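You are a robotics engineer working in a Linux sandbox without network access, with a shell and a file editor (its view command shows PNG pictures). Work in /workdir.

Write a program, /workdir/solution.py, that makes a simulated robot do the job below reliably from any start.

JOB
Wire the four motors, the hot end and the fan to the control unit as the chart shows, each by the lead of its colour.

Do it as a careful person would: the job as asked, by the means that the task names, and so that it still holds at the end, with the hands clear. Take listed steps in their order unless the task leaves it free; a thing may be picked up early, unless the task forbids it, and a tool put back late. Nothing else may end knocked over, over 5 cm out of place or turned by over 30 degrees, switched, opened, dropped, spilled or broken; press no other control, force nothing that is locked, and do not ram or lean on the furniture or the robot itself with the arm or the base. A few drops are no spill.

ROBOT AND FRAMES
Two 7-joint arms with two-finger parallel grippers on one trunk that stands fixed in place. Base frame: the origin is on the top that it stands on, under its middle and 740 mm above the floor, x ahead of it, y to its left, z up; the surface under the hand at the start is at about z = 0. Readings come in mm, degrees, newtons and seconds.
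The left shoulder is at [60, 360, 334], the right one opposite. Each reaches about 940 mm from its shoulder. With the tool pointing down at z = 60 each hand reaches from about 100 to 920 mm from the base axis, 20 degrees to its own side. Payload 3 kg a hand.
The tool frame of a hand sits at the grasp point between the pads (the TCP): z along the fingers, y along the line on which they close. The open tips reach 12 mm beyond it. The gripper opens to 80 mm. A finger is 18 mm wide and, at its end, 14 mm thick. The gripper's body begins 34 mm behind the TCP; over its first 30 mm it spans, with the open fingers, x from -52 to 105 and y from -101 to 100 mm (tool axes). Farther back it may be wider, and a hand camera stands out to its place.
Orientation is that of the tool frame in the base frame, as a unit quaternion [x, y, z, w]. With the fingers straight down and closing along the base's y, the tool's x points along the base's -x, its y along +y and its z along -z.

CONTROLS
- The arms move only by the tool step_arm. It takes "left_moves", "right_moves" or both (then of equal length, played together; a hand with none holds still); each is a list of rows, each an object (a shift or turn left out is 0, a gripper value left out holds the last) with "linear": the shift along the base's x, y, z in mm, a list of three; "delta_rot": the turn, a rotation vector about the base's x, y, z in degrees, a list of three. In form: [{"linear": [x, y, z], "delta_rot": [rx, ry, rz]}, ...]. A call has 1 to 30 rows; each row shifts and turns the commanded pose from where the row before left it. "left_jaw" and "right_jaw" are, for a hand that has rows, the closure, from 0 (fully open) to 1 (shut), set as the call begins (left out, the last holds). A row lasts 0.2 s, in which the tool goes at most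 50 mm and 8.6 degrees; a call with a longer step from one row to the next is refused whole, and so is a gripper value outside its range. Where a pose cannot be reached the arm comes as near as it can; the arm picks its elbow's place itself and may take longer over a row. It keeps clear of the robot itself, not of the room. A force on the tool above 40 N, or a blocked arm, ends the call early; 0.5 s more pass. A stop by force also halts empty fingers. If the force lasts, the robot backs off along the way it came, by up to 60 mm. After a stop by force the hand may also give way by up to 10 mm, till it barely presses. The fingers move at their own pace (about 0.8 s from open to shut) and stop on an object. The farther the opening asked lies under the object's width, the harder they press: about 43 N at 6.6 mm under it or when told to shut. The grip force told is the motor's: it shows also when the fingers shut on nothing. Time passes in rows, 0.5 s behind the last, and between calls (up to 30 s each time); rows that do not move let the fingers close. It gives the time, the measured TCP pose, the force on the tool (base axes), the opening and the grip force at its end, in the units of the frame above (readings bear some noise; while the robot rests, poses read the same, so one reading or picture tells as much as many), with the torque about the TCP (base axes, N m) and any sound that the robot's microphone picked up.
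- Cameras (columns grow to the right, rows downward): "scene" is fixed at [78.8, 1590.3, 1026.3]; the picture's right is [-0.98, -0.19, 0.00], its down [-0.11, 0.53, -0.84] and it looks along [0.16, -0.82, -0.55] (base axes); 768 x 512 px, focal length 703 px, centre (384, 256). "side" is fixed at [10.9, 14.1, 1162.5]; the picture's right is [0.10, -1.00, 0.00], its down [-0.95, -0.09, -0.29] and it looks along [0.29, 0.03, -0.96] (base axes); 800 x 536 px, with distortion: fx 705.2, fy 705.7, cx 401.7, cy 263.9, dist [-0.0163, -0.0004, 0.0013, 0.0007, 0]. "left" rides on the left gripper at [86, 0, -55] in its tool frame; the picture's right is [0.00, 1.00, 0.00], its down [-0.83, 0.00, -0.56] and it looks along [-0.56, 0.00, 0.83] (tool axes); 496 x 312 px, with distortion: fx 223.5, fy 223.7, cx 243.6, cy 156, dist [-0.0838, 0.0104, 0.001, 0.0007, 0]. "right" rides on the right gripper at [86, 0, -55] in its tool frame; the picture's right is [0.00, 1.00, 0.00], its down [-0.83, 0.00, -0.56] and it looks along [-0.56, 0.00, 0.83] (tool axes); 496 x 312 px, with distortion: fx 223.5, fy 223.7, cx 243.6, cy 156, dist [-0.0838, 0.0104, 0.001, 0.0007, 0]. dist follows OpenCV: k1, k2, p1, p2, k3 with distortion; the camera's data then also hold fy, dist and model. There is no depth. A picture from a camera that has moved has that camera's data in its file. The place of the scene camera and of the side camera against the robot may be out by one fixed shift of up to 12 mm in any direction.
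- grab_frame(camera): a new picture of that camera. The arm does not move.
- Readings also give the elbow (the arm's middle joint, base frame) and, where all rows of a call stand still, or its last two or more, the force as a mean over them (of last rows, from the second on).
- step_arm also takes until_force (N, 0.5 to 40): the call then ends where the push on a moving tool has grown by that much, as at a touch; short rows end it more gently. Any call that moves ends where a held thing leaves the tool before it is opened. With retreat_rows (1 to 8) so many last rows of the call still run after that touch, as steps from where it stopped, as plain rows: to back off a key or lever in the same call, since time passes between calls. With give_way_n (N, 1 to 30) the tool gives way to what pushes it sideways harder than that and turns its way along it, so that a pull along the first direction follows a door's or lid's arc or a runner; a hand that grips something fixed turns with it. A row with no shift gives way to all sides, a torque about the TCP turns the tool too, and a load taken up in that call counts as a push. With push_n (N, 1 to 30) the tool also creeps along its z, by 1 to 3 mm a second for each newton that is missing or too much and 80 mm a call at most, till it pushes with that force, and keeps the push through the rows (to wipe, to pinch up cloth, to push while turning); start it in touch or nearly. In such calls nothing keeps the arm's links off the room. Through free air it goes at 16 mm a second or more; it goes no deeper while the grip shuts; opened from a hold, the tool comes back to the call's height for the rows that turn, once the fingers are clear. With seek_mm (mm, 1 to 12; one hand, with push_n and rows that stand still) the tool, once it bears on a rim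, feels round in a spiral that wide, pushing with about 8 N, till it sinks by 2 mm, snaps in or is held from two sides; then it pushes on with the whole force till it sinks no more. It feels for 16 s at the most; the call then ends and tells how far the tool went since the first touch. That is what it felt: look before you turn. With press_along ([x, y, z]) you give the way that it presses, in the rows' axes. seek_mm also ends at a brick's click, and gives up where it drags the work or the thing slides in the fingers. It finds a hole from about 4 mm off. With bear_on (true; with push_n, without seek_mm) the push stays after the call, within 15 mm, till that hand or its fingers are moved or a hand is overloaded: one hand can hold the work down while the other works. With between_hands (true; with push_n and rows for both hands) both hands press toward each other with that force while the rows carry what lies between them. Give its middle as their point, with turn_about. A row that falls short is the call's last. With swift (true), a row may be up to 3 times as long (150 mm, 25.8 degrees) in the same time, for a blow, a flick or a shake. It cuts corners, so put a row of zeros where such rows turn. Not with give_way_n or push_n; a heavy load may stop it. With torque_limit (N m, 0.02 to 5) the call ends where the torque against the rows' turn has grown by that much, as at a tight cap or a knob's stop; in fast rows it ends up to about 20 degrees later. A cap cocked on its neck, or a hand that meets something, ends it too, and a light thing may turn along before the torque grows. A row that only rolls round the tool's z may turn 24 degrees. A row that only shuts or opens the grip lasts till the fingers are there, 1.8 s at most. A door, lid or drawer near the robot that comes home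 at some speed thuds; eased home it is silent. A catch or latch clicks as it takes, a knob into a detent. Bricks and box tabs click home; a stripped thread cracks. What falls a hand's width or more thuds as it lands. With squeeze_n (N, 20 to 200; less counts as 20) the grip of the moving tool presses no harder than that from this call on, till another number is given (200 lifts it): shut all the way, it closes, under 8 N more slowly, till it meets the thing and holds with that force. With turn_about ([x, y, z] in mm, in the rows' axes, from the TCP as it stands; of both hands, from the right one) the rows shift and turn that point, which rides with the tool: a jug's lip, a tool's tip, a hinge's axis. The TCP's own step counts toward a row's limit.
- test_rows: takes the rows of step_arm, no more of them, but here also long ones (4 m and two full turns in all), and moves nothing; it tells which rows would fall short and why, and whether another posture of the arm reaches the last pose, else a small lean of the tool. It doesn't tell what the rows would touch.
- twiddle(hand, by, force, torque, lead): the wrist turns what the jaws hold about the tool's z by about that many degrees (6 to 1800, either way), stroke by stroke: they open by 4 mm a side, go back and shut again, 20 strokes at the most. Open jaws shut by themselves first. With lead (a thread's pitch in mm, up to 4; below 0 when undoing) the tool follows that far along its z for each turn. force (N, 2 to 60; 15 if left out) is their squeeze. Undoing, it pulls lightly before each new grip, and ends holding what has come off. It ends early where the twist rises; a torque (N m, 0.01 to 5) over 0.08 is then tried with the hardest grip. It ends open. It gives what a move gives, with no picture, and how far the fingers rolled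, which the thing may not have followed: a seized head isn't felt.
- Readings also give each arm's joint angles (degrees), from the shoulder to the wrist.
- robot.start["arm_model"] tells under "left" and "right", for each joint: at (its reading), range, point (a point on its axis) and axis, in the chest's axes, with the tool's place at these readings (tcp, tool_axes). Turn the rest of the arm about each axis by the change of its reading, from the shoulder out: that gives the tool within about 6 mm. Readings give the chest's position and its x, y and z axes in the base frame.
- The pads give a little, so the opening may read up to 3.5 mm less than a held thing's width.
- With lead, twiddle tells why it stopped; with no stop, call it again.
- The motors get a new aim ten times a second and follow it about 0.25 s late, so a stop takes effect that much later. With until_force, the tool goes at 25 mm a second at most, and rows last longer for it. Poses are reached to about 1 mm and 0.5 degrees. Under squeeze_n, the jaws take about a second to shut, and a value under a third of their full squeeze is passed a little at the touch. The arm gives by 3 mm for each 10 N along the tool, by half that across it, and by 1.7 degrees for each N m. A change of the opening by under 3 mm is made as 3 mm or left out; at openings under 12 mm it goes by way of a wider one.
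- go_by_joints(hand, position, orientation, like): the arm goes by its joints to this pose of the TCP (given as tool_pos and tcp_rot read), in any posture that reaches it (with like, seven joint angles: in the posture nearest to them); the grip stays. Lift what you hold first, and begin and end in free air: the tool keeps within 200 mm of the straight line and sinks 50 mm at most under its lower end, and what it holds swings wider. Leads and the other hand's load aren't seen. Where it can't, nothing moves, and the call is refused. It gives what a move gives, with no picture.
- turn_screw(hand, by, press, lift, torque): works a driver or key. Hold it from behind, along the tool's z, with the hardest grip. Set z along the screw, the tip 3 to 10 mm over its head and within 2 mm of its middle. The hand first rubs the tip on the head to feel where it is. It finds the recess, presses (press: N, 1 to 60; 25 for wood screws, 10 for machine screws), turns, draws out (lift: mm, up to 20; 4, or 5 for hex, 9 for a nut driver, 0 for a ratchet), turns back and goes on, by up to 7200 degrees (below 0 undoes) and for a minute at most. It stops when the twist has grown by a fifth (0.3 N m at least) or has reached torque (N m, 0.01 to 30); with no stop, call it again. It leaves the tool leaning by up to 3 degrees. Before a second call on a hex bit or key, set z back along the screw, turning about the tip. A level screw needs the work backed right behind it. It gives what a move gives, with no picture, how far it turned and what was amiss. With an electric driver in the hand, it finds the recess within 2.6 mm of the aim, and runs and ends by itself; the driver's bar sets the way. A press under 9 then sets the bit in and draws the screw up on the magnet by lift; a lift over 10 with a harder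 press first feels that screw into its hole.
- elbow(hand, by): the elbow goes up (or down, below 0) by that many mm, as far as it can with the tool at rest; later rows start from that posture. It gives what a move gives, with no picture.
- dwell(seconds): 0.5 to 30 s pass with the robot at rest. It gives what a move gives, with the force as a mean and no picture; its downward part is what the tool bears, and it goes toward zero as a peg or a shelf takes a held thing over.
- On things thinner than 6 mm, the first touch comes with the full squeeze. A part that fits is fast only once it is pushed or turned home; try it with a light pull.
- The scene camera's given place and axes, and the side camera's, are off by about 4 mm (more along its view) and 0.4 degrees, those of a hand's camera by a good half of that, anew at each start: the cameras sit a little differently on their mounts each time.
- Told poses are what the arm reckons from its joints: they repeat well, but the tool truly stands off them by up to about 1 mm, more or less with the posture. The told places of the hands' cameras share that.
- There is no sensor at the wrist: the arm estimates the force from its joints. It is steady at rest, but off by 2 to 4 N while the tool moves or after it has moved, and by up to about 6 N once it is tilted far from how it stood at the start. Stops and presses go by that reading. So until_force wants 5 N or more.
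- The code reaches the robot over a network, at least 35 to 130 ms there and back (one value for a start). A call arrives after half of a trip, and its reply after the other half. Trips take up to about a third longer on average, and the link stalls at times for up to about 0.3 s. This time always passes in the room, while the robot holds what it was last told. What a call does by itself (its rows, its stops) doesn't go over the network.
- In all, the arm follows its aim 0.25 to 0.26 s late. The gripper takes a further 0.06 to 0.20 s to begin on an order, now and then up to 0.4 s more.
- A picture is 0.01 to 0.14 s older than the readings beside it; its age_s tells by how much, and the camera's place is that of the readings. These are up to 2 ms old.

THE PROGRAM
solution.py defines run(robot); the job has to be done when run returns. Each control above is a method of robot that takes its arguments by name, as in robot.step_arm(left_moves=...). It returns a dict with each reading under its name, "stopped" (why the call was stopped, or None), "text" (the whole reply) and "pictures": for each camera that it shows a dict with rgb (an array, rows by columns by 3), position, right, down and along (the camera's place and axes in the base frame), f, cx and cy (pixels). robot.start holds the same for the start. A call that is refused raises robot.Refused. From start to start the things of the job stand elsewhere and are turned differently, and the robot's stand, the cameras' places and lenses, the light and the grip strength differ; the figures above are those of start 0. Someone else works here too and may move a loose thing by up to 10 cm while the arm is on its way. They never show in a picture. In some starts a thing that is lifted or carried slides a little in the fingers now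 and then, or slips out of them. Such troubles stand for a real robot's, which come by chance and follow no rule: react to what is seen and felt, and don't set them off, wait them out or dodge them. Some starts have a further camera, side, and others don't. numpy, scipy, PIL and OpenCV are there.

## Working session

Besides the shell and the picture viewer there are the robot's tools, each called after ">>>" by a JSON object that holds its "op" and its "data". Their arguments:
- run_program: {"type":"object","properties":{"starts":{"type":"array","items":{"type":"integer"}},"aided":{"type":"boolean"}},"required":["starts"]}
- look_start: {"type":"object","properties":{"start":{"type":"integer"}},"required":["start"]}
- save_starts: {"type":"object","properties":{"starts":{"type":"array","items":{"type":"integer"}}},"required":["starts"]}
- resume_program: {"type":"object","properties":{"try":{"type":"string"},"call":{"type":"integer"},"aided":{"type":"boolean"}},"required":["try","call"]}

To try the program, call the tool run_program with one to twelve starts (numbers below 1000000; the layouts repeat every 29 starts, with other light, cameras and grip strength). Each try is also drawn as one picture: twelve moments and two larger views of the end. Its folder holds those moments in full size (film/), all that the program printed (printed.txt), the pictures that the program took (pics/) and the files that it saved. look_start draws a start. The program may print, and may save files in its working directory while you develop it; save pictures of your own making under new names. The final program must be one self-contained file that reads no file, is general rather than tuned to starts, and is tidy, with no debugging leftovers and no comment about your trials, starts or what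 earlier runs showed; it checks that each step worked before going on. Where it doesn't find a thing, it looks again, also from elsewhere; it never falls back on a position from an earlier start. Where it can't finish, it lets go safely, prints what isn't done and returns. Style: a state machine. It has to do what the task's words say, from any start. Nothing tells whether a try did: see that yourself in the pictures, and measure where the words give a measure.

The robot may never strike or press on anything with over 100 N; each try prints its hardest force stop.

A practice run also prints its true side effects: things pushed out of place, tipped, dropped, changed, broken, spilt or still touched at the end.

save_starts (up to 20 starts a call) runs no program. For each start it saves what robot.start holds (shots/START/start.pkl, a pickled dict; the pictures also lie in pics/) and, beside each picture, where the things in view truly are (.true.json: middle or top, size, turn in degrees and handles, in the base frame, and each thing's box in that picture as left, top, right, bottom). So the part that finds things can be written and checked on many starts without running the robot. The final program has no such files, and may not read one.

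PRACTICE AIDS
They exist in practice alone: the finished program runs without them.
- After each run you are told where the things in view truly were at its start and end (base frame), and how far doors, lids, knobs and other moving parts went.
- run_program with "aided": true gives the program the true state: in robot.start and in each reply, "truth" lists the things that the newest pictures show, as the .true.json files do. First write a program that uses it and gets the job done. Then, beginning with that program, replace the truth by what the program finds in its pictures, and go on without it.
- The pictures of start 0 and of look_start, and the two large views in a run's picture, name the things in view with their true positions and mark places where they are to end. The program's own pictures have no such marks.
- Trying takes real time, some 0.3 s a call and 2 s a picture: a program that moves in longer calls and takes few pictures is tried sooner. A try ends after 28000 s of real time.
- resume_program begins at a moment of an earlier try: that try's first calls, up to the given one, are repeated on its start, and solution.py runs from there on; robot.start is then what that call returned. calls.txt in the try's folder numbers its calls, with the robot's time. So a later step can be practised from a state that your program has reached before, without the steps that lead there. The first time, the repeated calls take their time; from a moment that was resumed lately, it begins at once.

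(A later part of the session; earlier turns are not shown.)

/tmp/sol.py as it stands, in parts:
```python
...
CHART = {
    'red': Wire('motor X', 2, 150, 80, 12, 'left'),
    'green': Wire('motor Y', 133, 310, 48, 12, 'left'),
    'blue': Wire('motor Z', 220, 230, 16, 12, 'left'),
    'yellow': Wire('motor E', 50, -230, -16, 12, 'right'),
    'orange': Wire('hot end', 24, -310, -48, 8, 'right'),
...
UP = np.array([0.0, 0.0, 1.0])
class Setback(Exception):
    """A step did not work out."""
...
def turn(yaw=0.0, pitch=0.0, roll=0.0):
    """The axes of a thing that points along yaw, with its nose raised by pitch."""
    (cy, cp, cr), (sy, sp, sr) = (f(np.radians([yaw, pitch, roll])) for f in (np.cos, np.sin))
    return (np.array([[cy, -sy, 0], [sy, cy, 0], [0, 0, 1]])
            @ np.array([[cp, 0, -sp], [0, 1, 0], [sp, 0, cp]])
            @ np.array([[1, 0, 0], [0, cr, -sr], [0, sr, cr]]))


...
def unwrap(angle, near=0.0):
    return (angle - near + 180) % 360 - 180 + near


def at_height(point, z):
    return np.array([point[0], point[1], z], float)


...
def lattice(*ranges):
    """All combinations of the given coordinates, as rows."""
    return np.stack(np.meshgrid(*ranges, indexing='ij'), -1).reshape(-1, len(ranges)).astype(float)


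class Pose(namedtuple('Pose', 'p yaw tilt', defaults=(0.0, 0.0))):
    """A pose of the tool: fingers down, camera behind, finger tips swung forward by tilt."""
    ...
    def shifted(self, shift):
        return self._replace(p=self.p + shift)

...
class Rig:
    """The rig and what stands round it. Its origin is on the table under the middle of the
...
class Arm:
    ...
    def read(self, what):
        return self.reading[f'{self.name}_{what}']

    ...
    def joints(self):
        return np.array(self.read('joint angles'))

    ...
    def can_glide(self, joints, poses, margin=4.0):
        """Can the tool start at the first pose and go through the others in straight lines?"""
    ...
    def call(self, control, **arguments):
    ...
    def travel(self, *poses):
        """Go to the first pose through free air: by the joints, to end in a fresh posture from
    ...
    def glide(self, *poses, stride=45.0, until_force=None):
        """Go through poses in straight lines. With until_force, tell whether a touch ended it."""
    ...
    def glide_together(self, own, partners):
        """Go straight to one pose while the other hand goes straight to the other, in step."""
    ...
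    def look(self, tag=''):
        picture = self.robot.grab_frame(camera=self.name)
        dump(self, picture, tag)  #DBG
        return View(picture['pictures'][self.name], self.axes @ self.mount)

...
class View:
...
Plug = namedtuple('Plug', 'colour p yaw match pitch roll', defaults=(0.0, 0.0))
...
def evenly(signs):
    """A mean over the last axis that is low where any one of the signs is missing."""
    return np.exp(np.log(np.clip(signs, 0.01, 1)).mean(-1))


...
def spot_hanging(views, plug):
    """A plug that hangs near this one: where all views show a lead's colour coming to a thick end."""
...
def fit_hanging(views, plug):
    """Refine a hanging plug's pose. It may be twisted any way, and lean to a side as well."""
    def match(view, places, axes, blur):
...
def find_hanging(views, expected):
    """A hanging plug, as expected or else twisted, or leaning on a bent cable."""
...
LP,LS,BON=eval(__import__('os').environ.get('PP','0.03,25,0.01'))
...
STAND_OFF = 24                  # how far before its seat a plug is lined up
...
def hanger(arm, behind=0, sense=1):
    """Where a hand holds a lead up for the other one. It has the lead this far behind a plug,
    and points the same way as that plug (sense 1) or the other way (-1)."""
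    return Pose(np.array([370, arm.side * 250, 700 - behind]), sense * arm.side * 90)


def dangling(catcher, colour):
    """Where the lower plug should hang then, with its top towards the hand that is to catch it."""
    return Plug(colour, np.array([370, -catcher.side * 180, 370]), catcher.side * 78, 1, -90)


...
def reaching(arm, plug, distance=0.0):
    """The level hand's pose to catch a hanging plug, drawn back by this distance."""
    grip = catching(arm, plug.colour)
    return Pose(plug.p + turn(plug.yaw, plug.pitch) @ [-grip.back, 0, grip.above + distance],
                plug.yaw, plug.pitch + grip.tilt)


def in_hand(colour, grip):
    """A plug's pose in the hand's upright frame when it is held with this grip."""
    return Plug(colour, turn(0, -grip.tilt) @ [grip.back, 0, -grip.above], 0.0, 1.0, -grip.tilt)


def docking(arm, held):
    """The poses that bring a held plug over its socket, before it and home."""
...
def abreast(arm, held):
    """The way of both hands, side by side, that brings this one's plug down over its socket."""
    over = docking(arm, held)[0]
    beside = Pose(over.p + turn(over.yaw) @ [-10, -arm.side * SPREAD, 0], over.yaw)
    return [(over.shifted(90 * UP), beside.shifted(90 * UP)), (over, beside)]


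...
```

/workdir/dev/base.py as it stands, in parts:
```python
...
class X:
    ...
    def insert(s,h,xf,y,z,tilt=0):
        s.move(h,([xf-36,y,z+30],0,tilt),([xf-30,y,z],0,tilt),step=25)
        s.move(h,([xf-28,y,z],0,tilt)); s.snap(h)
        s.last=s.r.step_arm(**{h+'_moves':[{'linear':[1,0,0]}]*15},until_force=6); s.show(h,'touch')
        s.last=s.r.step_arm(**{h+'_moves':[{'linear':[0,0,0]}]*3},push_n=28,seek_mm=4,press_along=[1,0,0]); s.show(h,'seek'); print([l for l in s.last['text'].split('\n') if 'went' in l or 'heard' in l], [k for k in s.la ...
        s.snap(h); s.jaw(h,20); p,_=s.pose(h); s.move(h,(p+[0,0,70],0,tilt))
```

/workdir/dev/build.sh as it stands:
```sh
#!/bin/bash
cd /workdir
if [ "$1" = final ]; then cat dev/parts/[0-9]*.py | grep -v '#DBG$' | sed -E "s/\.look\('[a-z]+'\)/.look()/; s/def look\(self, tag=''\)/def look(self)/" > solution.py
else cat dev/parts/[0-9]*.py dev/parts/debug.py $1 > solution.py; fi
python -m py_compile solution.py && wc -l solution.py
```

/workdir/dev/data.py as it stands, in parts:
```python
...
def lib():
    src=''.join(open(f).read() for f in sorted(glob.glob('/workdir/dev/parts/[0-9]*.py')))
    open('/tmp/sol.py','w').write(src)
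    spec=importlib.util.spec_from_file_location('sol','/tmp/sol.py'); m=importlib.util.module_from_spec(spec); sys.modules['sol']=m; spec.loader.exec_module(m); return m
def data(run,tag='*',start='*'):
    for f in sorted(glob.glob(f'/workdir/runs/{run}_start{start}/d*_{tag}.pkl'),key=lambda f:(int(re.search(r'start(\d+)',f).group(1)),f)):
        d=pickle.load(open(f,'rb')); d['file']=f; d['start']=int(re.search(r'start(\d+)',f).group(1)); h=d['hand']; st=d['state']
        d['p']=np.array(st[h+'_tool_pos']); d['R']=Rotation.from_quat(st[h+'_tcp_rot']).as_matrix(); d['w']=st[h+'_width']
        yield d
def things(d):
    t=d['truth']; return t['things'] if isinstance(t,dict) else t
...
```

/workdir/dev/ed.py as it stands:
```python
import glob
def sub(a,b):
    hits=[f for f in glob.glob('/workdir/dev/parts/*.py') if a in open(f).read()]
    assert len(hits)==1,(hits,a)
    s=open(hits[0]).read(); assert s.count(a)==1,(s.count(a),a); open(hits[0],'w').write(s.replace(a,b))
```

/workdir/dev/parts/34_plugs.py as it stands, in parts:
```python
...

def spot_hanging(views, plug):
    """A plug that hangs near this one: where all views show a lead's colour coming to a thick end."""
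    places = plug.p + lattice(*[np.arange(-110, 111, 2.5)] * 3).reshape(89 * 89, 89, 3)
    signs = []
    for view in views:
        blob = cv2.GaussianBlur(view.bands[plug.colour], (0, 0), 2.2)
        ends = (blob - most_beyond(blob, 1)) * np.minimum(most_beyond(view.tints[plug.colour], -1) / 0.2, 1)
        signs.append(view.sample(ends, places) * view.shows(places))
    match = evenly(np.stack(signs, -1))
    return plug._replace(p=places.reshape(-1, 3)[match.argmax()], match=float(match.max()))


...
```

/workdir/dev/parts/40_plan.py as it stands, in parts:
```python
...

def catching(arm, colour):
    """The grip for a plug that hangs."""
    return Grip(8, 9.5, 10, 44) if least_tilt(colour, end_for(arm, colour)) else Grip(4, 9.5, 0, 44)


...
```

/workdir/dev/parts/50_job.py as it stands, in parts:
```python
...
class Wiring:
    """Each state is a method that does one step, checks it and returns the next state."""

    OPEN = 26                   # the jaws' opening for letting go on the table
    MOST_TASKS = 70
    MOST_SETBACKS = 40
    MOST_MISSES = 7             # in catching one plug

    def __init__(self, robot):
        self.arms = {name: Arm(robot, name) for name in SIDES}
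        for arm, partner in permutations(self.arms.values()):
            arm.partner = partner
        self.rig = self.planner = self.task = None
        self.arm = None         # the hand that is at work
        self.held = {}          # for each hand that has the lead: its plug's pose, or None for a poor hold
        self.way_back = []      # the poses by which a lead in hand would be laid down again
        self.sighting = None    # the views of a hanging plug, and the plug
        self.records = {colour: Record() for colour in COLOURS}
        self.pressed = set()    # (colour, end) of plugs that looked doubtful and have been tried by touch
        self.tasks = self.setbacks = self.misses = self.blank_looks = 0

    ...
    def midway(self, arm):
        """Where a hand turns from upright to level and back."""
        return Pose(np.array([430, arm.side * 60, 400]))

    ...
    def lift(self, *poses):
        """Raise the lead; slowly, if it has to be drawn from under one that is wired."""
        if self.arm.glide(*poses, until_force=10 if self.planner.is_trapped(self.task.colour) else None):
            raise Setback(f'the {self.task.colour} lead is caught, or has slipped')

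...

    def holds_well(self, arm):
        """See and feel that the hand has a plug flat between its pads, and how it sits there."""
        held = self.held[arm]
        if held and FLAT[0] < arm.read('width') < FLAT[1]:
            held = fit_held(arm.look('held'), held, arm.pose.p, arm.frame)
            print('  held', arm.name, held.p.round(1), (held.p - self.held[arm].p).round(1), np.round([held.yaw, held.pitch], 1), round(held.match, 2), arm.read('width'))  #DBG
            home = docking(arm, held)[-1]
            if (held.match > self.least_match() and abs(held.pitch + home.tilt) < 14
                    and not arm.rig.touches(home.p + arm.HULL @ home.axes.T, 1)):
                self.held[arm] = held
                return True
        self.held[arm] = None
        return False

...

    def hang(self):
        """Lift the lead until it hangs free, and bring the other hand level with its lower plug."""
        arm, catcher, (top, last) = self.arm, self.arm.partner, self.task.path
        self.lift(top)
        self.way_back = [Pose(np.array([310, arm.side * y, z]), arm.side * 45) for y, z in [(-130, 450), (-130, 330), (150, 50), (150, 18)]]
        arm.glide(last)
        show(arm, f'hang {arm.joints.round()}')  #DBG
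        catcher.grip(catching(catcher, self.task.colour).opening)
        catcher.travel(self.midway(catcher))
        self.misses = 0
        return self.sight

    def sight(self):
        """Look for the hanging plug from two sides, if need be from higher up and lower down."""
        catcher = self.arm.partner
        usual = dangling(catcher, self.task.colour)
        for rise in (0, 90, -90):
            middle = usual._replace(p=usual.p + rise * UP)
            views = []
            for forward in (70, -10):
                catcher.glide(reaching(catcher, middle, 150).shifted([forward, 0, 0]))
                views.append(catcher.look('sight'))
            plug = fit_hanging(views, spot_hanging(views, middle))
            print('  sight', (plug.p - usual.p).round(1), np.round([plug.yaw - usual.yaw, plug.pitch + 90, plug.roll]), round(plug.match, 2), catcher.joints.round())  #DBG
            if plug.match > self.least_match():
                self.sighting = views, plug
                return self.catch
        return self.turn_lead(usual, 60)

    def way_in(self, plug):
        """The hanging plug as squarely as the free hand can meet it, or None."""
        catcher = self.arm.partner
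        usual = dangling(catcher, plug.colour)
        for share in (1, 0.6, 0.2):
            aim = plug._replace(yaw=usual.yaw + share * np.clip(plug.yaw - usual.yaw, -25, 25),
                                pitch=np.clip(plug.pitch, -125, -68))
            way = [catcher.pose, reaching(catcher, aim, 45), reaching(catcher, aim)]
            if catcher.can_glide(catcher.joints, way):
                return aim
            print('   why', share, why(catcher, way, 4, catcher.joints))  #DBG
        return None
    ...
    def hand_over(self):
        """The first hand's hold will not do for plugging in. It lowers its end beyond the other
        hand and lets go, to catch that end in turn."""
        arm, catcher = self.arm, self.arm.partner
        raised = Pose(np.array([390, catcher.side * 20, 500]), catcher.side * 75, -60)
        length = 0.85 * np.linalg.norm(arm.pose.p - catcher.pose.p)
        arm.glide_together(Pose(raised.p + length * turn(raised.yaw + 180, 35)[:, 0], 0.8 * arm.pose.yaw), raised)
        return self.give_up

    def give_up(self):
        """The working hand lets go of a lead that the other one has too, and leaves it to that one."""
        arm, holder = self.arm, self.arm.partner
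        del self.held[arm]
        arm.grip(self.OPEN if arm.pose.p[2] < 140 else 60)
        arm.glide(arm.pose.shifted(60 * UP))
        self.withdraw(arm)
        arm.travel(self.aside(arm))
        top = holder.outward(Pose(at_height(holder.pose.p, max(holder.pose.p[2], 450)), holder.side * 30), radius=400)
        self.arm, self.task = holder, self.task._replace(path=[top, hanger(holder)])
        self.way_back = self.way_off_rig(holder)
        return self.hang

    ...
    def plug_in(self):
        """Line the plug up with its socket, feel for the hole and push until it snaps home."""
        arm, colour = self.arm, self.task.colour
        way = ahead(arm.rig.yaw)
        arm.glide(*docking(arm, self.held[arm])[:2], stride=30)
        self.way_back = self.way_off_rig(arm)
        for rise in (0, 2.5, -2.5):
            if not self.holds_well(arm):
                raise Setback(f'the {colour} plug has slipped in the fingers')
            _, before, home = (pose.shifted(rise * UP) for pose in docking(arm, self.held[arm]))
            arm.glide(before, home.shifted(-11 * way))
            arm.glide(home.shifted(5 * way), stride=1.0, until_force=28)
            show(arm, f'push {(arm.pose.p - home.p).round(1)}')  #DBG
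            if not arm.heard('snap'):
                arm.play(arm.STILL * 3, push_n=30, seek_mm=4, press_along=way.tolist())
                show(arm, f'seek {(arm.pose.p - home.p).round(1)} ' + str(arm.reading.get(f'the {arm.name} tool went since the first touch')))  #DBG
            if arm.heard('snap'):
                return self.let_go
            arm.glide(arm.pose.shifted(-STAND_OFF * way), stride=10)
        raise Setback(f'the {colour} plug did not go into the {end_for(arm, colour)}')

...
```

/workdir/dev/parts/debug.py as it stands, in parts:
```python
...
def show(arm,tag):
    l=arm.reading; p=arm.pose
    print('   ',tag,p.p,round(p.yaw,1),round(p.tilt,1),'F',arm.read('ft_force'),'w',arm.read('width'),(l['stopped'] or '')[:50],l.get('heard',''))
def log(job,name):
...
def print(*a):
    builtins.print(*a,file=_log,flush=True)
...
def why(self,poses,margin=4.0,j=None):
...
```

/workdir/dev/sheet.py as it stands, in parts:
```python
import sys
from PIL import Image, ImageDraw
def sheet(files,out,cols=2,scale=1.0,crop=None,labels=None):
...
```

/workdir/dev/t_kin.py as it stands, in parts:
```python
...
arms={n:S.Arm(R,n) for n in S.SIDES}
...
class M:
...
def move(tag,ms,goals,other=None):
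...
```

```bash
cd /workdir && cat > /tmp/e.py <<'EOF'
import sys; sys.path.insert(0,'/workdir/dev')
from ed import sub
sub("doubt = LP * np.tanh(np.square((poses[:, 4:] - [-90, 0]) / LS)).sum(1)","doubt = 0.015 * np.tanh(np.square((poses[:, 4:] - [-90, 0]) / 20)).sum(1)")
sub("plug.match + BON","plug.match + 0.02")
sub("""LP,LS,BON=eval(__import__('os').environ.get('PP','0.03,25,0.01'))


""","")
sub('''    spotted = spot_hanging(views, expected)
    plug = fit_hanging(views, expected._replace(p=spotted.p - 6.4 * turn(expected.yaw, expected.pitch)[:, 0] * -1))
''','''    band = spot_hanging(views, expected)

    def fit(yaw, pitch):
        return fit_hanging(views, expected._replace(p=band + 6.4 * turn(yaw, pitch)[:, 0], yaw=yaw, pitch=pitch))

    plug = fit(expected.yaw, expected.pitch)
    if expected.pitch < -112:
        plug = max(plug, fit_hanging(views, expected), key=lambda plug: plug.match)
''')
sub('''        yaw, pitch = expected.yaw + twist, lean - 90
        other = fit_hanging(views, Plug(plug.colour, spotted.p + 6.4 * turn(yaw, pitch)[:, 0], yaw, 0, pitch))
''','''        other = fit(expected.yaw + twist, lean - 90)
''')
sub('''    """A plug that hangs near this one: where all views show a lead's colour coming to a thick end."""
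    places = plug.p + lattice(*[np.arange(-110, 111, 2.5)] * 3).reshape(89 * 89, 89, 3)
''','''    """The band of a plug that hangs near this one: where all views show the lead's colour ending thickly."""
    shifts = np.arange(-110, 111, 2.5)
    places = plug.p + lattice(shifts, shifts, shifts).reshape(-1, len(shifts), 3)
''')
sub('''    match = evenly(np.stack(signs, -1))
    return plug._replace(p=places.reshape(-1, 3)[match.argmax()], match=float(match.max()))
''','''    return places.reshape(-1, 3)[evenly(np.stack(signs, -1)).argmax()]
''')
EOF
python /tmp/e.py && python dev/t_hang.py 070,071 v | awk '{ if ($0 ~ /dyaw/) { n=split($0,a,"dyaw"); split(a[2],b," "); d=b[1]<0?-b[1]:b[1]; if (d>20) bad=bad" "b[3]"/"b[4]; else good=good" "b[3]; } } END {print "bad",bad; print "good",good}'
cat > dev/t_held2.py <<'EOF'
import sys; sys.path.insert(0,'/workdir/dev')
from data import *
import re
S=lib()
rows=[]
for run in sys.argv[1].split(','):
  for dd in sorted(glob.glob(f'/workdir/runs/{run}_start*')):
    st=dd.split('start')[1]; L=[l for l in open(dd+'/log.txt')]
    H=[(i,l) for i,l in enumerate(L) if l.startswith('  held ')]
    for (i,l),d in zip(H,data(run,'held',st)):
        v=[float(x) for x in re.findall(r'-?\d+\.?\d*',l)]
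        c=[t for t in things(d) or [] if t['name'].endswith('plug') and np.linalg.norm(np.array(t['centre'])-d['p'])<25]
        if not c or 'push' not in L[i+1]: continue
        t=c[0]; F=d['R']*[-1,1,-1]; p=(np.array(t['centre'])-d['p'])@F; tilt=np.degrees(np.arcsin(F[2,0]))
        tp=t['tilt']-90-tilt
        tip=p[2]+18*np.sin(np.radians(tp)); tipe=v[2]+18*np.sin(np.radians(v[7]))
        rows.append([*(np.array(v[:3])-p),v[7]-tp,tipe-tip,tp])
        if len(sys.argv)>2: print(d['file'][14:32],t['name'][:3],'est',v[:3],v[7],'true',p.round(1),round(tp),'tip err',round(tipe-tip,1),'|','snap' if 'snap' in L[i+1] else 'MISS',L[i+1][9:26],L[i+2][9:45] if 'seek' in L[i+2] else '')
X=np.array(rows); print(len(X),'mean',X.mean(0),'sd',X.std(0))
EOF
python dev/t_held2.py 071 v | cut -c1-190
```

```text
bad  0.68/0.62 0.67/0.66 0.49/0.40 0.64/0.59 0.42/0.34 0.37/0.30 0.53/0.39 0.39/0.31 0.39/0.34 0.57/0.45 0.63/0.56 0.49/0.45 0.47/0.38 0.43/0.37 0.43/0.34 0.42/0.31 0.40/0.31
good  0.70 0.68 0.57 0.65 0.48 0.57 0.63 0.51 0.68 0.70 0.70 0.68 0.56 0.63 0.65 0.66 0.57 0.61 0.60 0.71 0.60 0.46 0.68 0.66 0.62 0.65 0.62 0.56 0.64 0.63 0.61 0.66 0.62 0.68 0.56 0.71 0.61 0.46 0.63 0.70 0.61 0.60 0.55 0.64 0.68 0.45 0.64 0.61 0.66 0.66 0.54 0.59 0.65 0.62 0.66 0.70 0.69 0.70 0.67 0.70 0.67 0.62 0.68 0.61 0.65 0.66 0.71 0.73 0.68 0.71 0.59 0.59 0.60 0.66 0.61 0.69 0.69 0.66 0.69 0.68 0.67
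071_start339/d019_ blu est [1.3, 0.3, -11.4] 2.3 true [  1.1   0.1 -11.7] 3 tip err 0.1 | snap [-0.9  0.6 -0.5]  
071_start339/d020_ blu est [3.6, -0.2, -10.0] 1.0 true [  4.3   0.3 -10.2] 1 tip err 0.2 | MISS [-7.6  0.5 -0.7]  [-0.3  0.3  0.4] [6.9, 0.2, 0.7] [45
071_start339/d030_ gre est [2.9, 0.3, -11.5] 2.7 true [  4.7   0.2 -12.6] 9 tip err -0.9 | snap [-2.9  0.5 -0.3]  
071_start339/d031_ gre est [2.0, -0.3, -10.5] 0.0 true [  1.7   0.6 -10.3] 0 tip err -0.2 | snap [-0.8  0.6 -0.7]  
071_start339/d041_ red est [1.9, 0.1, -11.9] 2.6 true [  1.6  -0.2 -12. ] 4 tip err -0.3 | snap [-0.8  0.  -0.6]  
071_start339/d042_ red est [3.8, -0.5, -9.7] 2.0 true [ 4.4 -0.1 -9.3] 2 tip err -0.4 | MISS [-7.2  0.1 -0.2]  [0.1 0.2 0.6] [7.1, 0.1, 0.6] [450.8
071_start339/d052_ ora est [7.3, -0.2, -11.3] -4.5 true [  8.1   0.1 -11.1] -4 tip err -0.4 | snap [-1.7 -0.2  0.6]  
071_start339/d053_ ora est [5.3, 0.2, -7.2] 2.4 true [ 3.9  0.6 -6. ] 1 tip err -0.7 | snap [ 0.7 -0.3 -0.6]  
071_start339/d095_ yel est [2.0, -0.1, -11.3] 2.0 true [  2.7   0.6 -11. ] 2 tip err -0.1 | snap [-0.2 -0.  -0.2]  
071_start339/d096_ yel est [4.0, 0.3, -9.6] 3.0 true [  4.5  -0.1 -10.2] 4 tip err 0.4 | snap [-1.2 -0.   0.1]  
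071_start511/d020_ ora est [5.9, -0.0, -11.6] -10.1 true [  7.    1.2 -11.1] -10 tip err -0.5 | snap [-1.3 -0.1 -0.6]  
071_start511/d021_ ora est [4.5, 0.2, -7.5] 3.0 true [ 2.3 -0.2 -6. ] 3 tip err -1.5 | MISS [-6.4 -0.8 -1.4]  [ 2.1 -0.2 -1.7] [8.4, 0.7, -0.1] [4
071_start511/d031_ yel est [2.7, -0.2, -10.8] 0.8 true [  3.4   0.7 -11.2] 1 tip err 0.3 | snap [-0.9 -0.2  0.1]  
071_start511/d032_ yel est [4.9, 0.1, -7.5] 1.5 true [ 3.1 -0.5 -5.7] 1 tip err -1.6 | MISS [-6.2 -0.7 -0.7]  [ 2.2  0.1 -2.1] [8.3, 0.8, -1.3] [4
071_start511/d053_ blu est [2.2, 0.2, -10.0] -0.0 true [  3.7  -0.4 -10.5] 1 tip err 0.3 | snap [-0.6  0.1 -0.7]  
071_start511/d054_ blu est [3.9, -0.1, -9.4] -0.3 true [ 3.4  0.8 -8.6] 0 tip err -0.9 | snap [-0.2  0.3 -0.2]  
071_start511/d064_ gre est [1.7, 0.2, -10.1] 4.6 true [ 2.8 -0.9 -9.7] 6 tip err -0.9 | snap [-0.1 -0.   0. ]  
071_start511/d065_ gre est [3.2, -0.2, -11.2] -0.3 true [  4.    0.7 -11.6] 0 tip err 0.4 | MISS [-8.   0.3 -0.9]  [-0.   0.6  0.7] [7.9, 0.3, 1.8] [45
071_start511/d075_ red est [4.8, 0.3, -8.3] 5.3 true [ 5.5  0.2 -8.1] 6 tip err -0.4 | MISS [-4.2  0.2 -1.5]  [-2.8  0.3 -1.6] [1.3, -0.1, 0.2] [4
071_start511/d076_ red est [4.7, 0.0, -8.3] 5.3 true [ 4.8 -0.3 -7.3] 6 tip err -1.4 | MISS [-7.1 -0.4 -0.5]  [ 1.9 -0.3 -3.7] [9.2, 0.3, -3.6] [4
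071_start511/d077_ red est [2.7, -0.1, -10.4] -0.0 true [  3.2   0.4 -11.2] 1 tip err 0.5 | snap [-2.2  0.4 -0.8]  
071_start572/d017_ gre est [2.1, 0.1, -9.9] -0.0 true [ 2.3  0.1 -8.7] 0 tip err -1.1 | snap [-1.3 -0.2 -1. ]  
071_start572/d018_ gre est [4.9, -0.5, -8.1] 11.3 true [ 3.6 -0.6 -7.6] 11 tip err -0.5 | MISS [-5.2  0.1 -1.2]  [-3.5 -0.6 -1.1] [1.6, -1.0, 0.1] [4
071_start572/d019_ gre est [4.8, -0.5, -8.2] 10.1 true [ 2.7  0.1 -7.4] 9 tip err -0.5 | MISS [-7.3  0.5 -0.7]  [ 2.4 -0.4 -2.3] [9.6, -0.4, -1.6] [
071_start572/d029_ blu est [2.8, -0.2, -10.6] 0.5 true [  3.9  -0.1 -10.3] 1 tip err -0.4 | snap [-1.4 -0.8 -1.1]  
071_start572/d030_ blu est [5.5, -0.6, -7.4] 10.7 true [ 3.5 -0.8 -7. ] 11 tip err -0.6 | MISS [-6.7 -0.3 -1.4]  [-4.1  0.1 -1.5] [2.4, 0.6, -0.1] [4
071_start572/d031_ blu est [5.3, -0.2, -7.5] 9.4 true [ 4.1 -0.4 -6.6] 8 tip err -0.3 | MISS [-7.4  0.4 -1.1]  [ 0.7  0.4 -2.2] [8.2, 0.0, -1.1] [4
071_start572/d041_ red est [2.8, 0.3, -9.5] 0.1 true [ 4.  -0.4 -9. ] 0 tip err -0.4 | snap [-1.2  0.1 -0.3]  
071_start572/d042_ red est [4.3, -0.1, -9.5] -0.0 true [  4.4  -0.2 -10.1] 0 tip err 0.5 | snap [-1.6  0.6 -0.9]  
071_start572/d062_ ora est [6.5, -0.3, -10.5] -7.8 true [  7.    0.3 -10.8] -7 tip err 0.2 | snap [-1.7  0.2  0.3]  
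071_start572/d063_ ora est [3.9, -0.0, -9.9] -0.1 true [ 4.   0.2 -9.2] 0 tip err -0.7 | snap [-1.  -0.2 -1.7]  
071_start572/d073_ yel est [0.9, -0.4, -11.4] -0.5 true [  0.5  -0.3 -11.3] 0 tip err -0.1 | snap [-0.6  0.1 -1.1]  
071_start572/d074_ yel est [4.3, 0.0, -8.9] 2.4 true [ 4.1 -0.1 -8.9] 3 tip err -0.1 | snap [-1.1 -0.4 -0.6]  
071_start634/d017_ gre est [2.0, 0.1, -12.5] 1.7 true [  3.3  -0.7 -12.8] 1 tip err 0.4 | snap [-0.7  0.1 -0.4]  
071_start634/d018_ gre est [4.1, -0.7, -9.3] 12.7 true [ 4.6  0.  -8.4] 13 tip err -1.0 | MISS [-6.1 -0.5 -1.5]  [-5.3 -1.6 -1.6] [0.5, -1.2, 0.2] [4
071_start634/d019_ gre est [4.3, -0.5, -8.9] 10.4 true [ 4.   0.6 -8.1] 10 tip err -0.8 | MISS [-8.   0.5  0.5]  [-3.  -0.7 -2.8] [4.9, -1.4, -3.2] [
071_start634/d020_ gre est [3.3, -0.2, -10.1] 10.7 true [ 3.9  0.5 -9.2] 13 tip err -1.5 | MISS [-7.4 -0.4  0.1]  [-5.4 -0.4  1.1] [1.9, -0.5, 1.1] [4
071_start634/d029_ gre est [7.0, 0.1, -11.5] 0.2 true [  7.9  -0.5 -10.7] 0 tip err -0.8 | snap [-1.3 -0.1 -0.2]  
071_start634/d030_ gre est [4.8, -0.2, -8.7] 9.0 true [ 6.2  0.6 -8.8] 11 tip err -0.6 | MISS [-6.8  0.  -0.9]  [-6.1  0.3  0.2] [0.6, 0.4, 1.0] [44
071_start634/d031_ gre est [4.5, 0.1, -8.8] 9.0 true [ 6.1  0.8 -9.3] 8 tip err 0.7 | MISS [-9.4  1.1 -1.4]  [-0.9  0.3 -0.5] [8.4, -0.3, 0.4] [4
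071_start634/d056_ red est [3.7, -0.1, -9.6] 1.2 true [ 4.  -0.9 -8.5] 1 tip err -1.1 | snap [-0.4 -0.4 -0.8]  
071_start634/d057_ red est [3.0, -0.7, -10.7] -0.3 true [  4.9   0.1 -11.4] 0 tip err 0.7 | MISS [-5.1 -0.6 -0.9]  [-2.8 -0.1 -0.1] [2.0, 0.4, 0.5] [44
071_start634/d067_ yel est [1.9, -0.2, -10.8] -0.7 true [  2.6   0.6 -10.3] 0 tip err -0.7 | snap [-1.4  0.1 -0.2]  
071_start634/d068_ yel est [4.1, -0.1, -8.7] 5.6 true [ 3.7 -0.8 -6.7] 5 tip err -1.8 | MISS [-7.2 -0.5 -0.8]  [ 0.8 -0.4 -1.8] [8.0, -0.3, -0.9] [
071_start634/d078_ ora est [7.3, -0.4, -8.3] -5.2 true [ 6.8  1.1 -5.8] -5 tip err -2.5 | MISS [-6.5 -0.2 -0.1]  [ 0.6 -0.5 -1.5] [7.1, 0.0, -1.5] [ 
071_start634/d079_ ora est [7.2, -0.4, -8.3] -3.7 true [ 6.   0.5 -5.6] -4 tip err -2.6 | MISS [-6.  -0.8 -0.7]  [ 2.4 -0.7 -2.2] [8.2, -0.3, -1.7] [
071_start634/d080_ ora est [5.0, 0.2, -12.6] -13.6 true [  4.8  -0.8 -11.1] -16 tip err -0.9 | MISS [-1.9 -0.2 -0.7]  [-1.3  1.  -0.8] [0.5, 1.3, -0.2] [4
071_start634/d081_ ora est [4.9, -0.1, -12.9] -16.4 true [  5.3   0.1 -11.9] -19 tip err -0.1 | MISS [-8.1  0.1 -0.5]  [-1.6 -0.4 -2.4] [6.5, -0.6, -2.4] [
071_start634/d082_ ora est [5.1, 0.1, -12.9] -16.5 true [  4.2  -0.5 -11.4] -19 tip err -0.6 | snap [ 0.5 -0.3 -0.1]  
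071_start634/d107_ blu est [4.1, 0.1, -9.2] -0.8 true [ 3.3 -0.6 -7.6] -1 tip err -1.6 | snap [ 0.1 -0.2 -1.6]  
071_start634/d108_ blu est [0.7, -0.1, -11.2] 1.0 true [  1.6   0.9 -11.2] 1 tip err -0.1 | snap [-2.   0.3 -0.5]  
51 mean [-0.13 -0.15 -0.48 -0.13 -0.52  1.38] sd [1.01 0.65 0.83 1.3  0.74 6.9 ]
```

```bash
cd /workdir && cat > /tmp/e.py <<'EOF'
import sys; sys.path.insert(0,'/workdir/dev')
from ed import sub
s=open('/workdir/dev/parts/50_job.py').read()
a=s.index('    def hang(self):'); b=s.index('    def give_up(self):')
sub(s[a:b],'''    def hang(self):
        """Lift the lead until it hangs free, and bring the other hand over for its lower plug."""
        arm, catcher, (top, last) = self.arm, self.arm.partner, self.task.path
        self.lift(top)
        self.way_back = [Pose(np.array([310, arm.side * y, z]), arm.side * 45) for y, z in [(-130, 450), (-130, 330), (150, 50), (150, 18)]]
        arm.glide(last, stride=25)
        show(arm, f'hang {arm.joints.round()}')  #DBG
        catcher.grip(catching(catcher, self.task.colour).opening)
        catcher.travel(self.midway(catcher))
        self.hanging, self.misses = dangling(catcher, self.task.colour), 0
        return self.sight

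    def sight(self):
        """Let the lead come to rest and look at its plug from two sides; if need be, from higher
        up and lower down as well."""
        catcher = self.arm.partner
        usual = dangling(catcher, self.task.colour)
        catcher.call('dwell', seconds=4)
        for rise in (0 * UP, 90 * UP, -90 * UP):
            self.views = []
            for forward in (70, -10):
                catcher.glide(reaching(catcher, usual, 150).shifted(rise + [forward, 0, 0]))
                self.views.append(catcher.look('sight'))
            plug = facing(find_hanging(self.views, self.hanging._replace(p=usual.p + rise)), usual.yaw)
            print('  sight', (plug.p - usual.p).round(1), np.round([plug.yaw - usual.yaw, plug.pitch + 90, plug.roll]), round(plug.match, 2))  #DBG
            if plug.match > 0.5 - 0.03 * self.misses:
                self.hanging = plug
                return self.catch if abs(plug.yaw - usual.yaw) < 27 else self.turn_lead(usual.yaw - plug.yaw)
        return self.turn_lead(60)

    def way_in(self):
        """The free hand's poses near the hanging plug and at it, as square to it as they can be."""
        catcher, plug = self.arm.partner, self.hanging
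        usual = dangling(catcher, plug.colour)
        for share in (1, 0.7, 0.4):
            aim = plug._replace(yaw=usual.yaw + share * (plug.yaw - usual.yaw), pitch=np.clip(plug.pitch, -90 - 45 * share, -68))
            way = [reaching(catcher, aim, 45), reaching(catcher, aim)]
            if catcher.can_glide(catcher.joints, [catcher.pose, *way]):
                return way
            print('   why', share, why(catcher, [catcher.pose, *way], 4, catcher.joints))  #DBG
        return None

    def catch(self):
        """Look again from close by and, if the plug has kept still, shut the free hand on it."""
        catcher, seen = self.arm.partner, self.hanging
        grip, way, start = catching(catcher, seen.colour), self.way_in(), catcher.pose
        if way:
            catcher.glide(way[0])
            self.hanging = plug = fit_hanging([*self.views, catcher.look('near')], seen)
            print('  near', (plug.p - seen.p).round(1), np.round([plug.yaw - seen.yaw, plug.pitch + 90, plug.roll]), round(plug.match, 2))  #DBG
            way = plug.match > seen.match - 0.12 and self.way_in()
        if way:
            catcher.glide(way[1], stride=15)
            catcher.grip(0)
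            show(catcher, 'caught')  #DBG
            self.held[catcher] = in_hand(seen.colour, grip)
            if self.holds_well(catcher, 7 + self.misses):
                return self.draw_apart
            del self.held[catcher]
            catcher.grip(grip.opening)
            catcher.glide(way[0], stride=25)
        catcher.glide(start)
        return self.turn_lead(15)

    def turn_lead(self, by):
        """Turn the hanging lead about its lower plug and bring that to the usual place. Unless
        the plug leans, half a turn more or less will do as well."""
        arm, pose, plug = self.arm, self.arm.pose, self.hanging
        self.misses += 1
        if self.misses > self.MOST_MISSES:
            raise Setback(f'the hanging {plug.colour} plug could not be caught')
        yaw = arm.side * (pose.yaw + by)
        yaw = arm.side * (np.clip(unwrap(yaw, -45), -185, 92) if leans(plug) else 92 - (92 - yaw) % 180)
        self.hanging = plug._replace(p=dangling(arm.partner, plug.colour).p, yaw=plug.yaw + yaw - pose.yaw)
        arm.glide(Pose(self.hanging.p + turn(yaw - pose.yaw) @ (pose.p - plug.p), yaw), stride=20)
        show(arm, f'turned {by:.0f}')  #DBG
        return self.sight

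    def draw_apart(self):
        """Right the lower hand and bring the upper one down beside it. If the upper one's hold
        will not do for plugging in, it is to let go, and catch that end in turn."""
        arm, catcher = self.arm, self.arm.partner
        length = 0.83 * np.linalg.norm(arm.pose.p - catcher.pose.p)
        slope, tilt = (np.interp(length, [180, 270], limits) for limits in ([40, 22], [-60, -20]))
        righted = Pose(np.array([390, catcher.side * 60, 480]), catcher.side * 55, tilt)
        yaw = arm.side * 60 if self.held[arm] else 0.7 * arm.pose.yaw
        arm.glide_together(Pose(righted.p + length * turn(arm.side * 90, slope)[:, 0], yaw), righted)
        return self.carry if self.holds_well(arm) else self.give_up

''')
sub('''        arm, catcher = self.arm, self.arm.partner
        arm.glide_together(Pose(np.array([390, arm.side * 195, 540]), arm.side * 60),
                           Pose(np.array([390, catcher.side * 60, 420]), catcher.side * 55, -25))
''','')
sub('''        self.sighting = None    # the views of a hanging plug, and the plug
''','''        self.hanging = None     # the lower plug of a lead that is held up
        self.views = []         # the pictures of that plug
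''')
sub('''    def holds_well(self, arm):
        """See and feel that the hand has a plug flat between its pads, and how it sits there."""''','''    def holds_well(self, arm, askew=14):
        """See and feel that the hand has a plug flat between its pads, and how it sits there.
        At its socket, the plug has to be level to within askew."""''')
sub("abs(held.pitch + home.tilt) < 14","abs(held.pitch + home.tilt) < askew")
sub('''def catching(arm, colour):''','''def leans(plug):
    return abs(plug.pitch + 90) > 22


def facing(plug, yaw):
    """A hanging plug can be taken from either face. Tell its pose by the one that looks most
    nearly along yaw or, if it leans, by the one that looks down."""
    other = plug._replace(yaw=plug.yaw + 180, pitch=-180 - plug.pitch, roll=-plug.roll)
    best = min(plug, other, key=lambda face: face.pitch if leans(face) else abs(unwrap(face.yaw - yaw)))
    return best._replace(yaw=unwrap(best.yaw, yaw))


def catching(arm, colour):''')
sub('''        for rise in (0, 2.5, -2.5):
            if not self.holds_well(arm):
                raise Setback(f'the {colour} plug has slipped in the fingers')
            _, before, home = (pose.shifted(rise * UP) for pose in docking(arm, self.held[arm]))
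''','''        offset = 0 * UP
        for rise in (-2, 2, -1, 0):
            if not self.holds_well(arm, 18):
                raise Setback(f'the {colour} plug has slipped in the fingers')
            _, before, home = (pose.shifted(offset) for pose in docking(arm, self.held[arm]))
''')
sub('''            arm.glide(arm.pose.shifted(-STAND_OFF * way), stride=10)
''','''            miss = arm.pose.p - home.p
            offset = offset + miss - (miss @ way) * way if miss @ way > -4 else rise * UP
            arm.glide(arm.pose.shifted(-STAND_OFF * way), stride=10)
''')
sub('''        """Line the plug up with its socket, feel for the hole and push until it snaps home."""''','''        """Line the plug up with its socket, feel for the hole and push until it snaps home.
        Another attempt begins where the hole was felt, or else a little lower or higher."""''')
sub("MOST_MISSES = 7 ","MOST_MISSES = 8 ")
sub("    if expected.pitch < -112:","    if leans(expected):")
sub('''def leans(plug):
    return abs(plug.pitch + 90) > 22


def facing''','def facing')
sub('''def spot_hanging(views, plug):''','''def leans(plug):
    """Does a bend in its cable keep this hanging plug from pointing down?"""
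    return abs(plug.pitch + 90) > 22


def spot_hanging(views, plug):''')
EOF
python /tmp/e.py && dev/build.sh && cat > /tmp/k.py <<'EOF'
exec(open('/workdir/dev/t_kin.py').read().split("for y0 in")[0])
import copy
V=True
for a in arms.values(): a.rig=S.Rig(464,90,0)
arm,cat=arms['right'],arms['left']; col='red'; u=S.dangling(cat,col)
for behind,L,hy in((0,340,90),(50,290,90),(80,260,90),(125,215,90),(125,215,-90),(0,340,-90),(0,340,-185),(0,340,0)):
    print(behind,hy)
    h=M(arm,S.hanger(arm,behind)); c=M(cat,P(A_([430,cat.side*60,400.]),0)); V=False
    if hy!=90: move('turn',[h],[P(S.at_height(u.p,h.pose.p[2])+S.turn(arm.side*hy)@[78,0,0],arm.side*hy)])
    move('near',[c],[S.reaching(cat,u,45)],h); move('catch',[c],[S.reaching(cat,u)],h); V=True
    length=0.83*L; slope,tilt=(np.interp(length,[180,270],l) for l in([40,22],[-60,-20]))
    r=P(A_([390,cat.side*60,480.]),cat.side*55,tilt)
    for yaw in ([arm.side*60] if behind==0 else [0.7*h.pose.yaw]):
        move('apart',[h,c],[P(r.p+length*S.turn(arm.side*90,slope)[:,0],yaw),r])
    if behind==0:
        V=False
        for col2 in S.COLOURS:
            h2,c2=copy.copy(h),copy.copy(c); own,oth=(h2,c2) if S.CHART[col2].hand==arm.name else (c2,h2)
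            move('c2'+col2,[own,oth],list(S.abreast(own.a,S.in_hand(col2,S.catching(own.a,col2)))[0]))
for pitch in(-135,-121,-108,-68):
    h=M(arm,S.hanger(arm)); c=M(cat,P(A_([430,cat.side*60,400.]),0)); V=False
    move('view',[c],[S.reaching(cat,u,150).shifted([-10,0,0])],h); V=True; w=u._replace(pitch=pitch)
    move(f'near {pitch}',[c],[S.reaching(cat,w,45)],h); move('catch',[c],[S.reaching(cat,w)],h)
EOF
python /tmp/k.py | cut -c1-170
```

```text
1649 solution.py
0 90
  apart gap 92 apart 329 limit 10  [27, -30, -1, 111, -1, 99, 86] [32, -21, 2, 121, 21, 82, 85]
50 90
  apart gap 66 apart 282 limit 10  [28, -26, 3, 106, 1, 100, 94] [31, -21, -2, 122, 32, 83, 79]
80 90
  apart gap 62 apart 255 limit 10  [28, -23, 6, 103, 2, 100, 97] [31, -20, -6, 124, 42, 86, 74]
125 90
  apart gap 48 apart 214 limit 10  [29, -18, 9, 99, 3, 99, 101] [30, -17, -10, 126, 54, 91, 67]
125 -90
  turn gap 1000000000 apart 0 limit 15 hit right 25 [66, -26, -19, 108, -8, 97, -42]
  near gap 30 apart 241 limit 39  [41, -1, 0, 135, 112, 69, 41]
  apart gap 45 apart 207 limit 40 hit right 2 [62, -19, -16, 99, -5, 99, -17] [30, -17, -10, 126, 54, 91, 67]
0 -90
  apart gap 80 apart 322 limit 34  [25, -30, 0, 111, 0, 99, 85] [32, -21, 2, 121, 21, 82, 85]
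0 -185
  turn gap 1000000000 apart 0 limit 19 hit right 25 [95, -39, -25, 91, -19, 124, -122]
  apart gap 86 apart 327 limit 33 hit right 18 [26, -30, 0, 111, 0, 99, 86] [32, -21, 2, 121, 21, 82, 85]
0 0
  apart gap 92 apart 326 limit 34  [25, -30, 0, 111, 0, 99, 85] [32, -21, 2, 121, 21, 82, 85]
  near -135 gap 304 apart 396 limit 29  [40, 28, 1, 130, 133, 122, 22]
  catch gap 313 apart 381 limit 27  [42, 26, 3, 128, 137, 117, 24]
  near -121 gap 303 apart 396 limit 29  [41, 18, -2, 135, 128, 106, 25]
  catch gap 292 apart 372 limit 32  [44, 17, 0, 131, 132, 101, 27]
  near -108 gap 300 apart 396 limit 30  [42, 9, -3, 136, 122, 91, 31]
  catch gap 265 apart 363 limit 38  [45, 10, -1, 132, 126, 86, 31]
  near -68 gap 208 apart 394 limit 30  [44, -6, 3, 130, 90, 50, 63]
  catch gap 207 apart 332 limit 44  [46, -1, 6, 126, 93, 46, 61]
```

```bash
cd /workdir && cat > /tmp/e.py <<'EOF'
import sys; sys.path.insert(0,'/workdir/dev')
from ed import sub
sub('''        """Turn the hanging lead about its lower plug and bring that to the usual place. Unless
        the plug leans, half a turn more or less will do as well."""''','''        """Turn the hanging lead and bring its plug as near the usual place as the holding arm's
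        elbow allows. Unless the plug leans, half a turn more or less will do as well."""''')
sub('''        self.hanging = plug._replace(p=dangling(arm.partner, plug.colour).p, yaw=plug.yaw + yaw - pose.yaw)
        arm.glide(Pose(self.hanging.p + turn(yaw - pose.yaw) @ (pose.p - plug.p), yaw), stride=20)
''','''        offset = turn(yaw - pose.yaw) @ (pose.p - plug.p)
        x, y, z = dangling(arm.partner, plug.colour).p + offset
        goal = Pose(np.array([max(x, 370), arm.side * max(arm.side * y, 230), z]), yaw)
        self.hanging = plug._replace(p=goal.p - offset, yaw=plug.yaw + yaw - pose.yaw)
        arm.glide(goal, stride=20)
''')
sub('''        usual = dangling(catcher, self.task.colour)
        catcher.call('dwell', seconds=4)''','''        expected, usual = self.hanging, dangling(catcher, self.task.colour)
        usual.p[1] = expected.p[1]
        catcher.call('dwell', seconds=4)''')
sub("self.hanging._replace(p=usual.p + rise)), usual.yaw)","expected._replace(p=expected.p + rise)), usual.yaw)")
sub("print('  sight', (plug.p - usual.p).round(1)","print('  sight', (plug.p - expected.p).round(1)")
EOF
python /tmp/e.py && dev/build.sh && cat > /tmp/k.py <<'EOF'
exec(open('/workdir/dev/t_kin.py').read().split("for y0 in")[0])
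import copy
for a in arms.values(): a.rig=S.Rig(464,90,0)
for hn,cn in(('right','left'),('left','right')):
 arm,cat=arms[hn],arms[cn]; col='red'; u=S.dangling(cat,col)
 for behind,L in((0,340),(125,215)):
  for hy in(45,0,-45,-90,-135,-185):
    h=M(arm,S.hanger(arm,behind)); c=M(cat,P(A_([430,cat.side*60,400.]),0)); V=False; tag=f'{hn} {behind} {hy} '
    off=S.turn(arm.side*hy)@[78,0,0]; x,y,z=S.at_height(u.p,h.pose.p[2])+off
    move(tag+'turn',[h],[P(A_([max(x,370),arm.side*max(arm.side*y,230),z]),arm.side*hy)])
    w=u._replace(p=S.at_height(h.pose.p-off,u.p[2])); uu=u._replace(p=A_([370,w.p[1],370]))
    for rise in(0,90,-90):
      for f in(70,-10): move(tag+f'view {rise} {f}',[c],[S.reaching(cat,uu,150).shifted([f,0,rise])],h)
    move(tag+'near',[c],[S.reaching(cat,w,45)],h); move(tag+'catch',[c],[S.reaching(cat,w)],h)
    length=0.83*L; slope,tilt=(np.interp(length,[180,270],l) for l in([40,22],[-60,-20]))
    r=P(A_([390,cat.side*60,480.]),cat.side*55,tilt)
    move(tag+'apart',[h,c],[P(r.p+length*S.turn(arm.side*90,slope)[:,0],arm.side*60 if behind==0 else 0.7*h.pose.yaw),r])
EOF
python /tmp/k.py | cut -c1-170
```

```text
1653 solution.py
  right 0 -90 turn gap 1000000000 apart 0 limit 16 hit right 25 [61, -27, -22, 86, -11, 119, -54]
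  right 0 -90 apart gap 80 apart 322 limit 33 hit right 9 [26, -30, 0, 111, 0, 99, 86] [32, -21, 1, 121, 21, 82, 85]
  right 0 -135 turn gap 1000000000 apart 0 limit 18 hit right 25 [73, -30, -27, 86, -15, 120, -94]
  right 0 -135 apart gap 79 apart 324 limit 33 hit right 14 [25, -30, 0, 111, 0, 99, 86] [34, -21, 0, 121, 20, 82, 86]
  right 0 -185 turn gap 1000000000 apart 0 limit 20 hit right 25 [87, -34, -33, 85, -21, 123, -137]
  right 0 -185 apart gap 86 apart 327 limit 33 hit right 16 [25, -30, 0, 111, 0, 99, 85] [34, -21, 0, 121, 20, 82, 86]
  right 125 0 apart gap 38 apart 211 limit 43  [46, -18, -4, 99, -1, 99, 42] [29, -17, -9, 126, 55, 92, 67]
  right 125 -45 turn gap 1000000000 apart 0 limit 14 hit right 25 [53, -30, -23, 110, -11, 98, -13]
  right 125 -45 apart gap 40 apart 208 limit 45 hit right 9 [56, -19, -12, 99, -4, 99, 13] [28, -17, -8, 126, 55, 92, 67]
  right 125 -90 turn gap 1000000000 apart 0 limit 16 hit right 25 [69, -43, -27, 116, -18, 104, -45]
  right 125 -90 apart gap 45 apart 207 limit 45 hit right 19 [69, -20, -22, 99, -7, 100, -16] [28, -17, -8, 126, 55, 92, 67]
  right 125 -135 turn gap 1000000000 apart 0 limit 17 hit right 25 [83, -48, -32, 115, -24, 107, -83]
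  right 125 -135 apart gap 50 apart 209 limit 47 hit right 22 [81, -22, -30, 99, -11, 100, -44] [29, -17, -8, 126, 55, 92, 67]
  right 125 -185 turn gap 1000000000 apart 0 limit 19 hit right 25 [98, -56, -36, 114, -32, 113, -123]
  right 125 -185 apart gap 50 apart 213 limit 44 hit right 25 [95, -26, -39, 98, -16, 102, -74] [29, -17, -9, 126, 55, 92, 67]
  left 125 0 apart gap 38 apart 211 limit 43  [46, -18, -4, 99, -1, 99, 42] [29, -17, -9, 126, 55, 92, 67]
  left 125 -45 apart gap 40 apart 208 limit 45  [56, -19, -12, 99, -4, 99, 13] [28, -17, -8, 126, 55, 92, 67]
```

```bash
cd /workdir && cat > /tmp/e.py <<'EOF'
import sys; sys.path.insert(0,'/workdir/dev')
from ed import sub
sub("        arm.glide(goal, stride=20)\n","        arm.travel(goal)\n")
EOF
python /tmp/e.py && dev/build.sh && sed -i "s/^    w=u._replace(p=S.at_height(h.pose.p-off/    h=M(arm,h.pose); print(tag,h.j.round()) if not arm.is_free(h.j,8) else 0\n&/; s/^    move(tag+'turn',\[h\],\[\(.*\)\])$/    h.pose=\1/" /tmp/k.py && python /tmp/k.py | cut -c1-170
```

```text
1653 solution.py
  right 125 0 apart gap 38 apart 211 limit 43  [24, -19, 13, 99, 4, 99, 37] [29, -17, -9, 126, 55, 92, 67]
  right 125 -45 apart gap 40 apart 208 limit 45  [22, -19, 14, 99, 5, 99, 5] [28, -17, -8, 126, 55, 92, 67]
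  left 125 0 apart gap 38 apart 211 limit 43  [24, -19, 13, 99, 4, 99, 37] [29, -17, -9, 126, 55, 92, 67]
  left 125 -45 apart gap 40 apart 208 limit 45  [22, -19, 14, 99, 5, 99, 5] [28, -17, -8, 126, 55, 92, 67]
```

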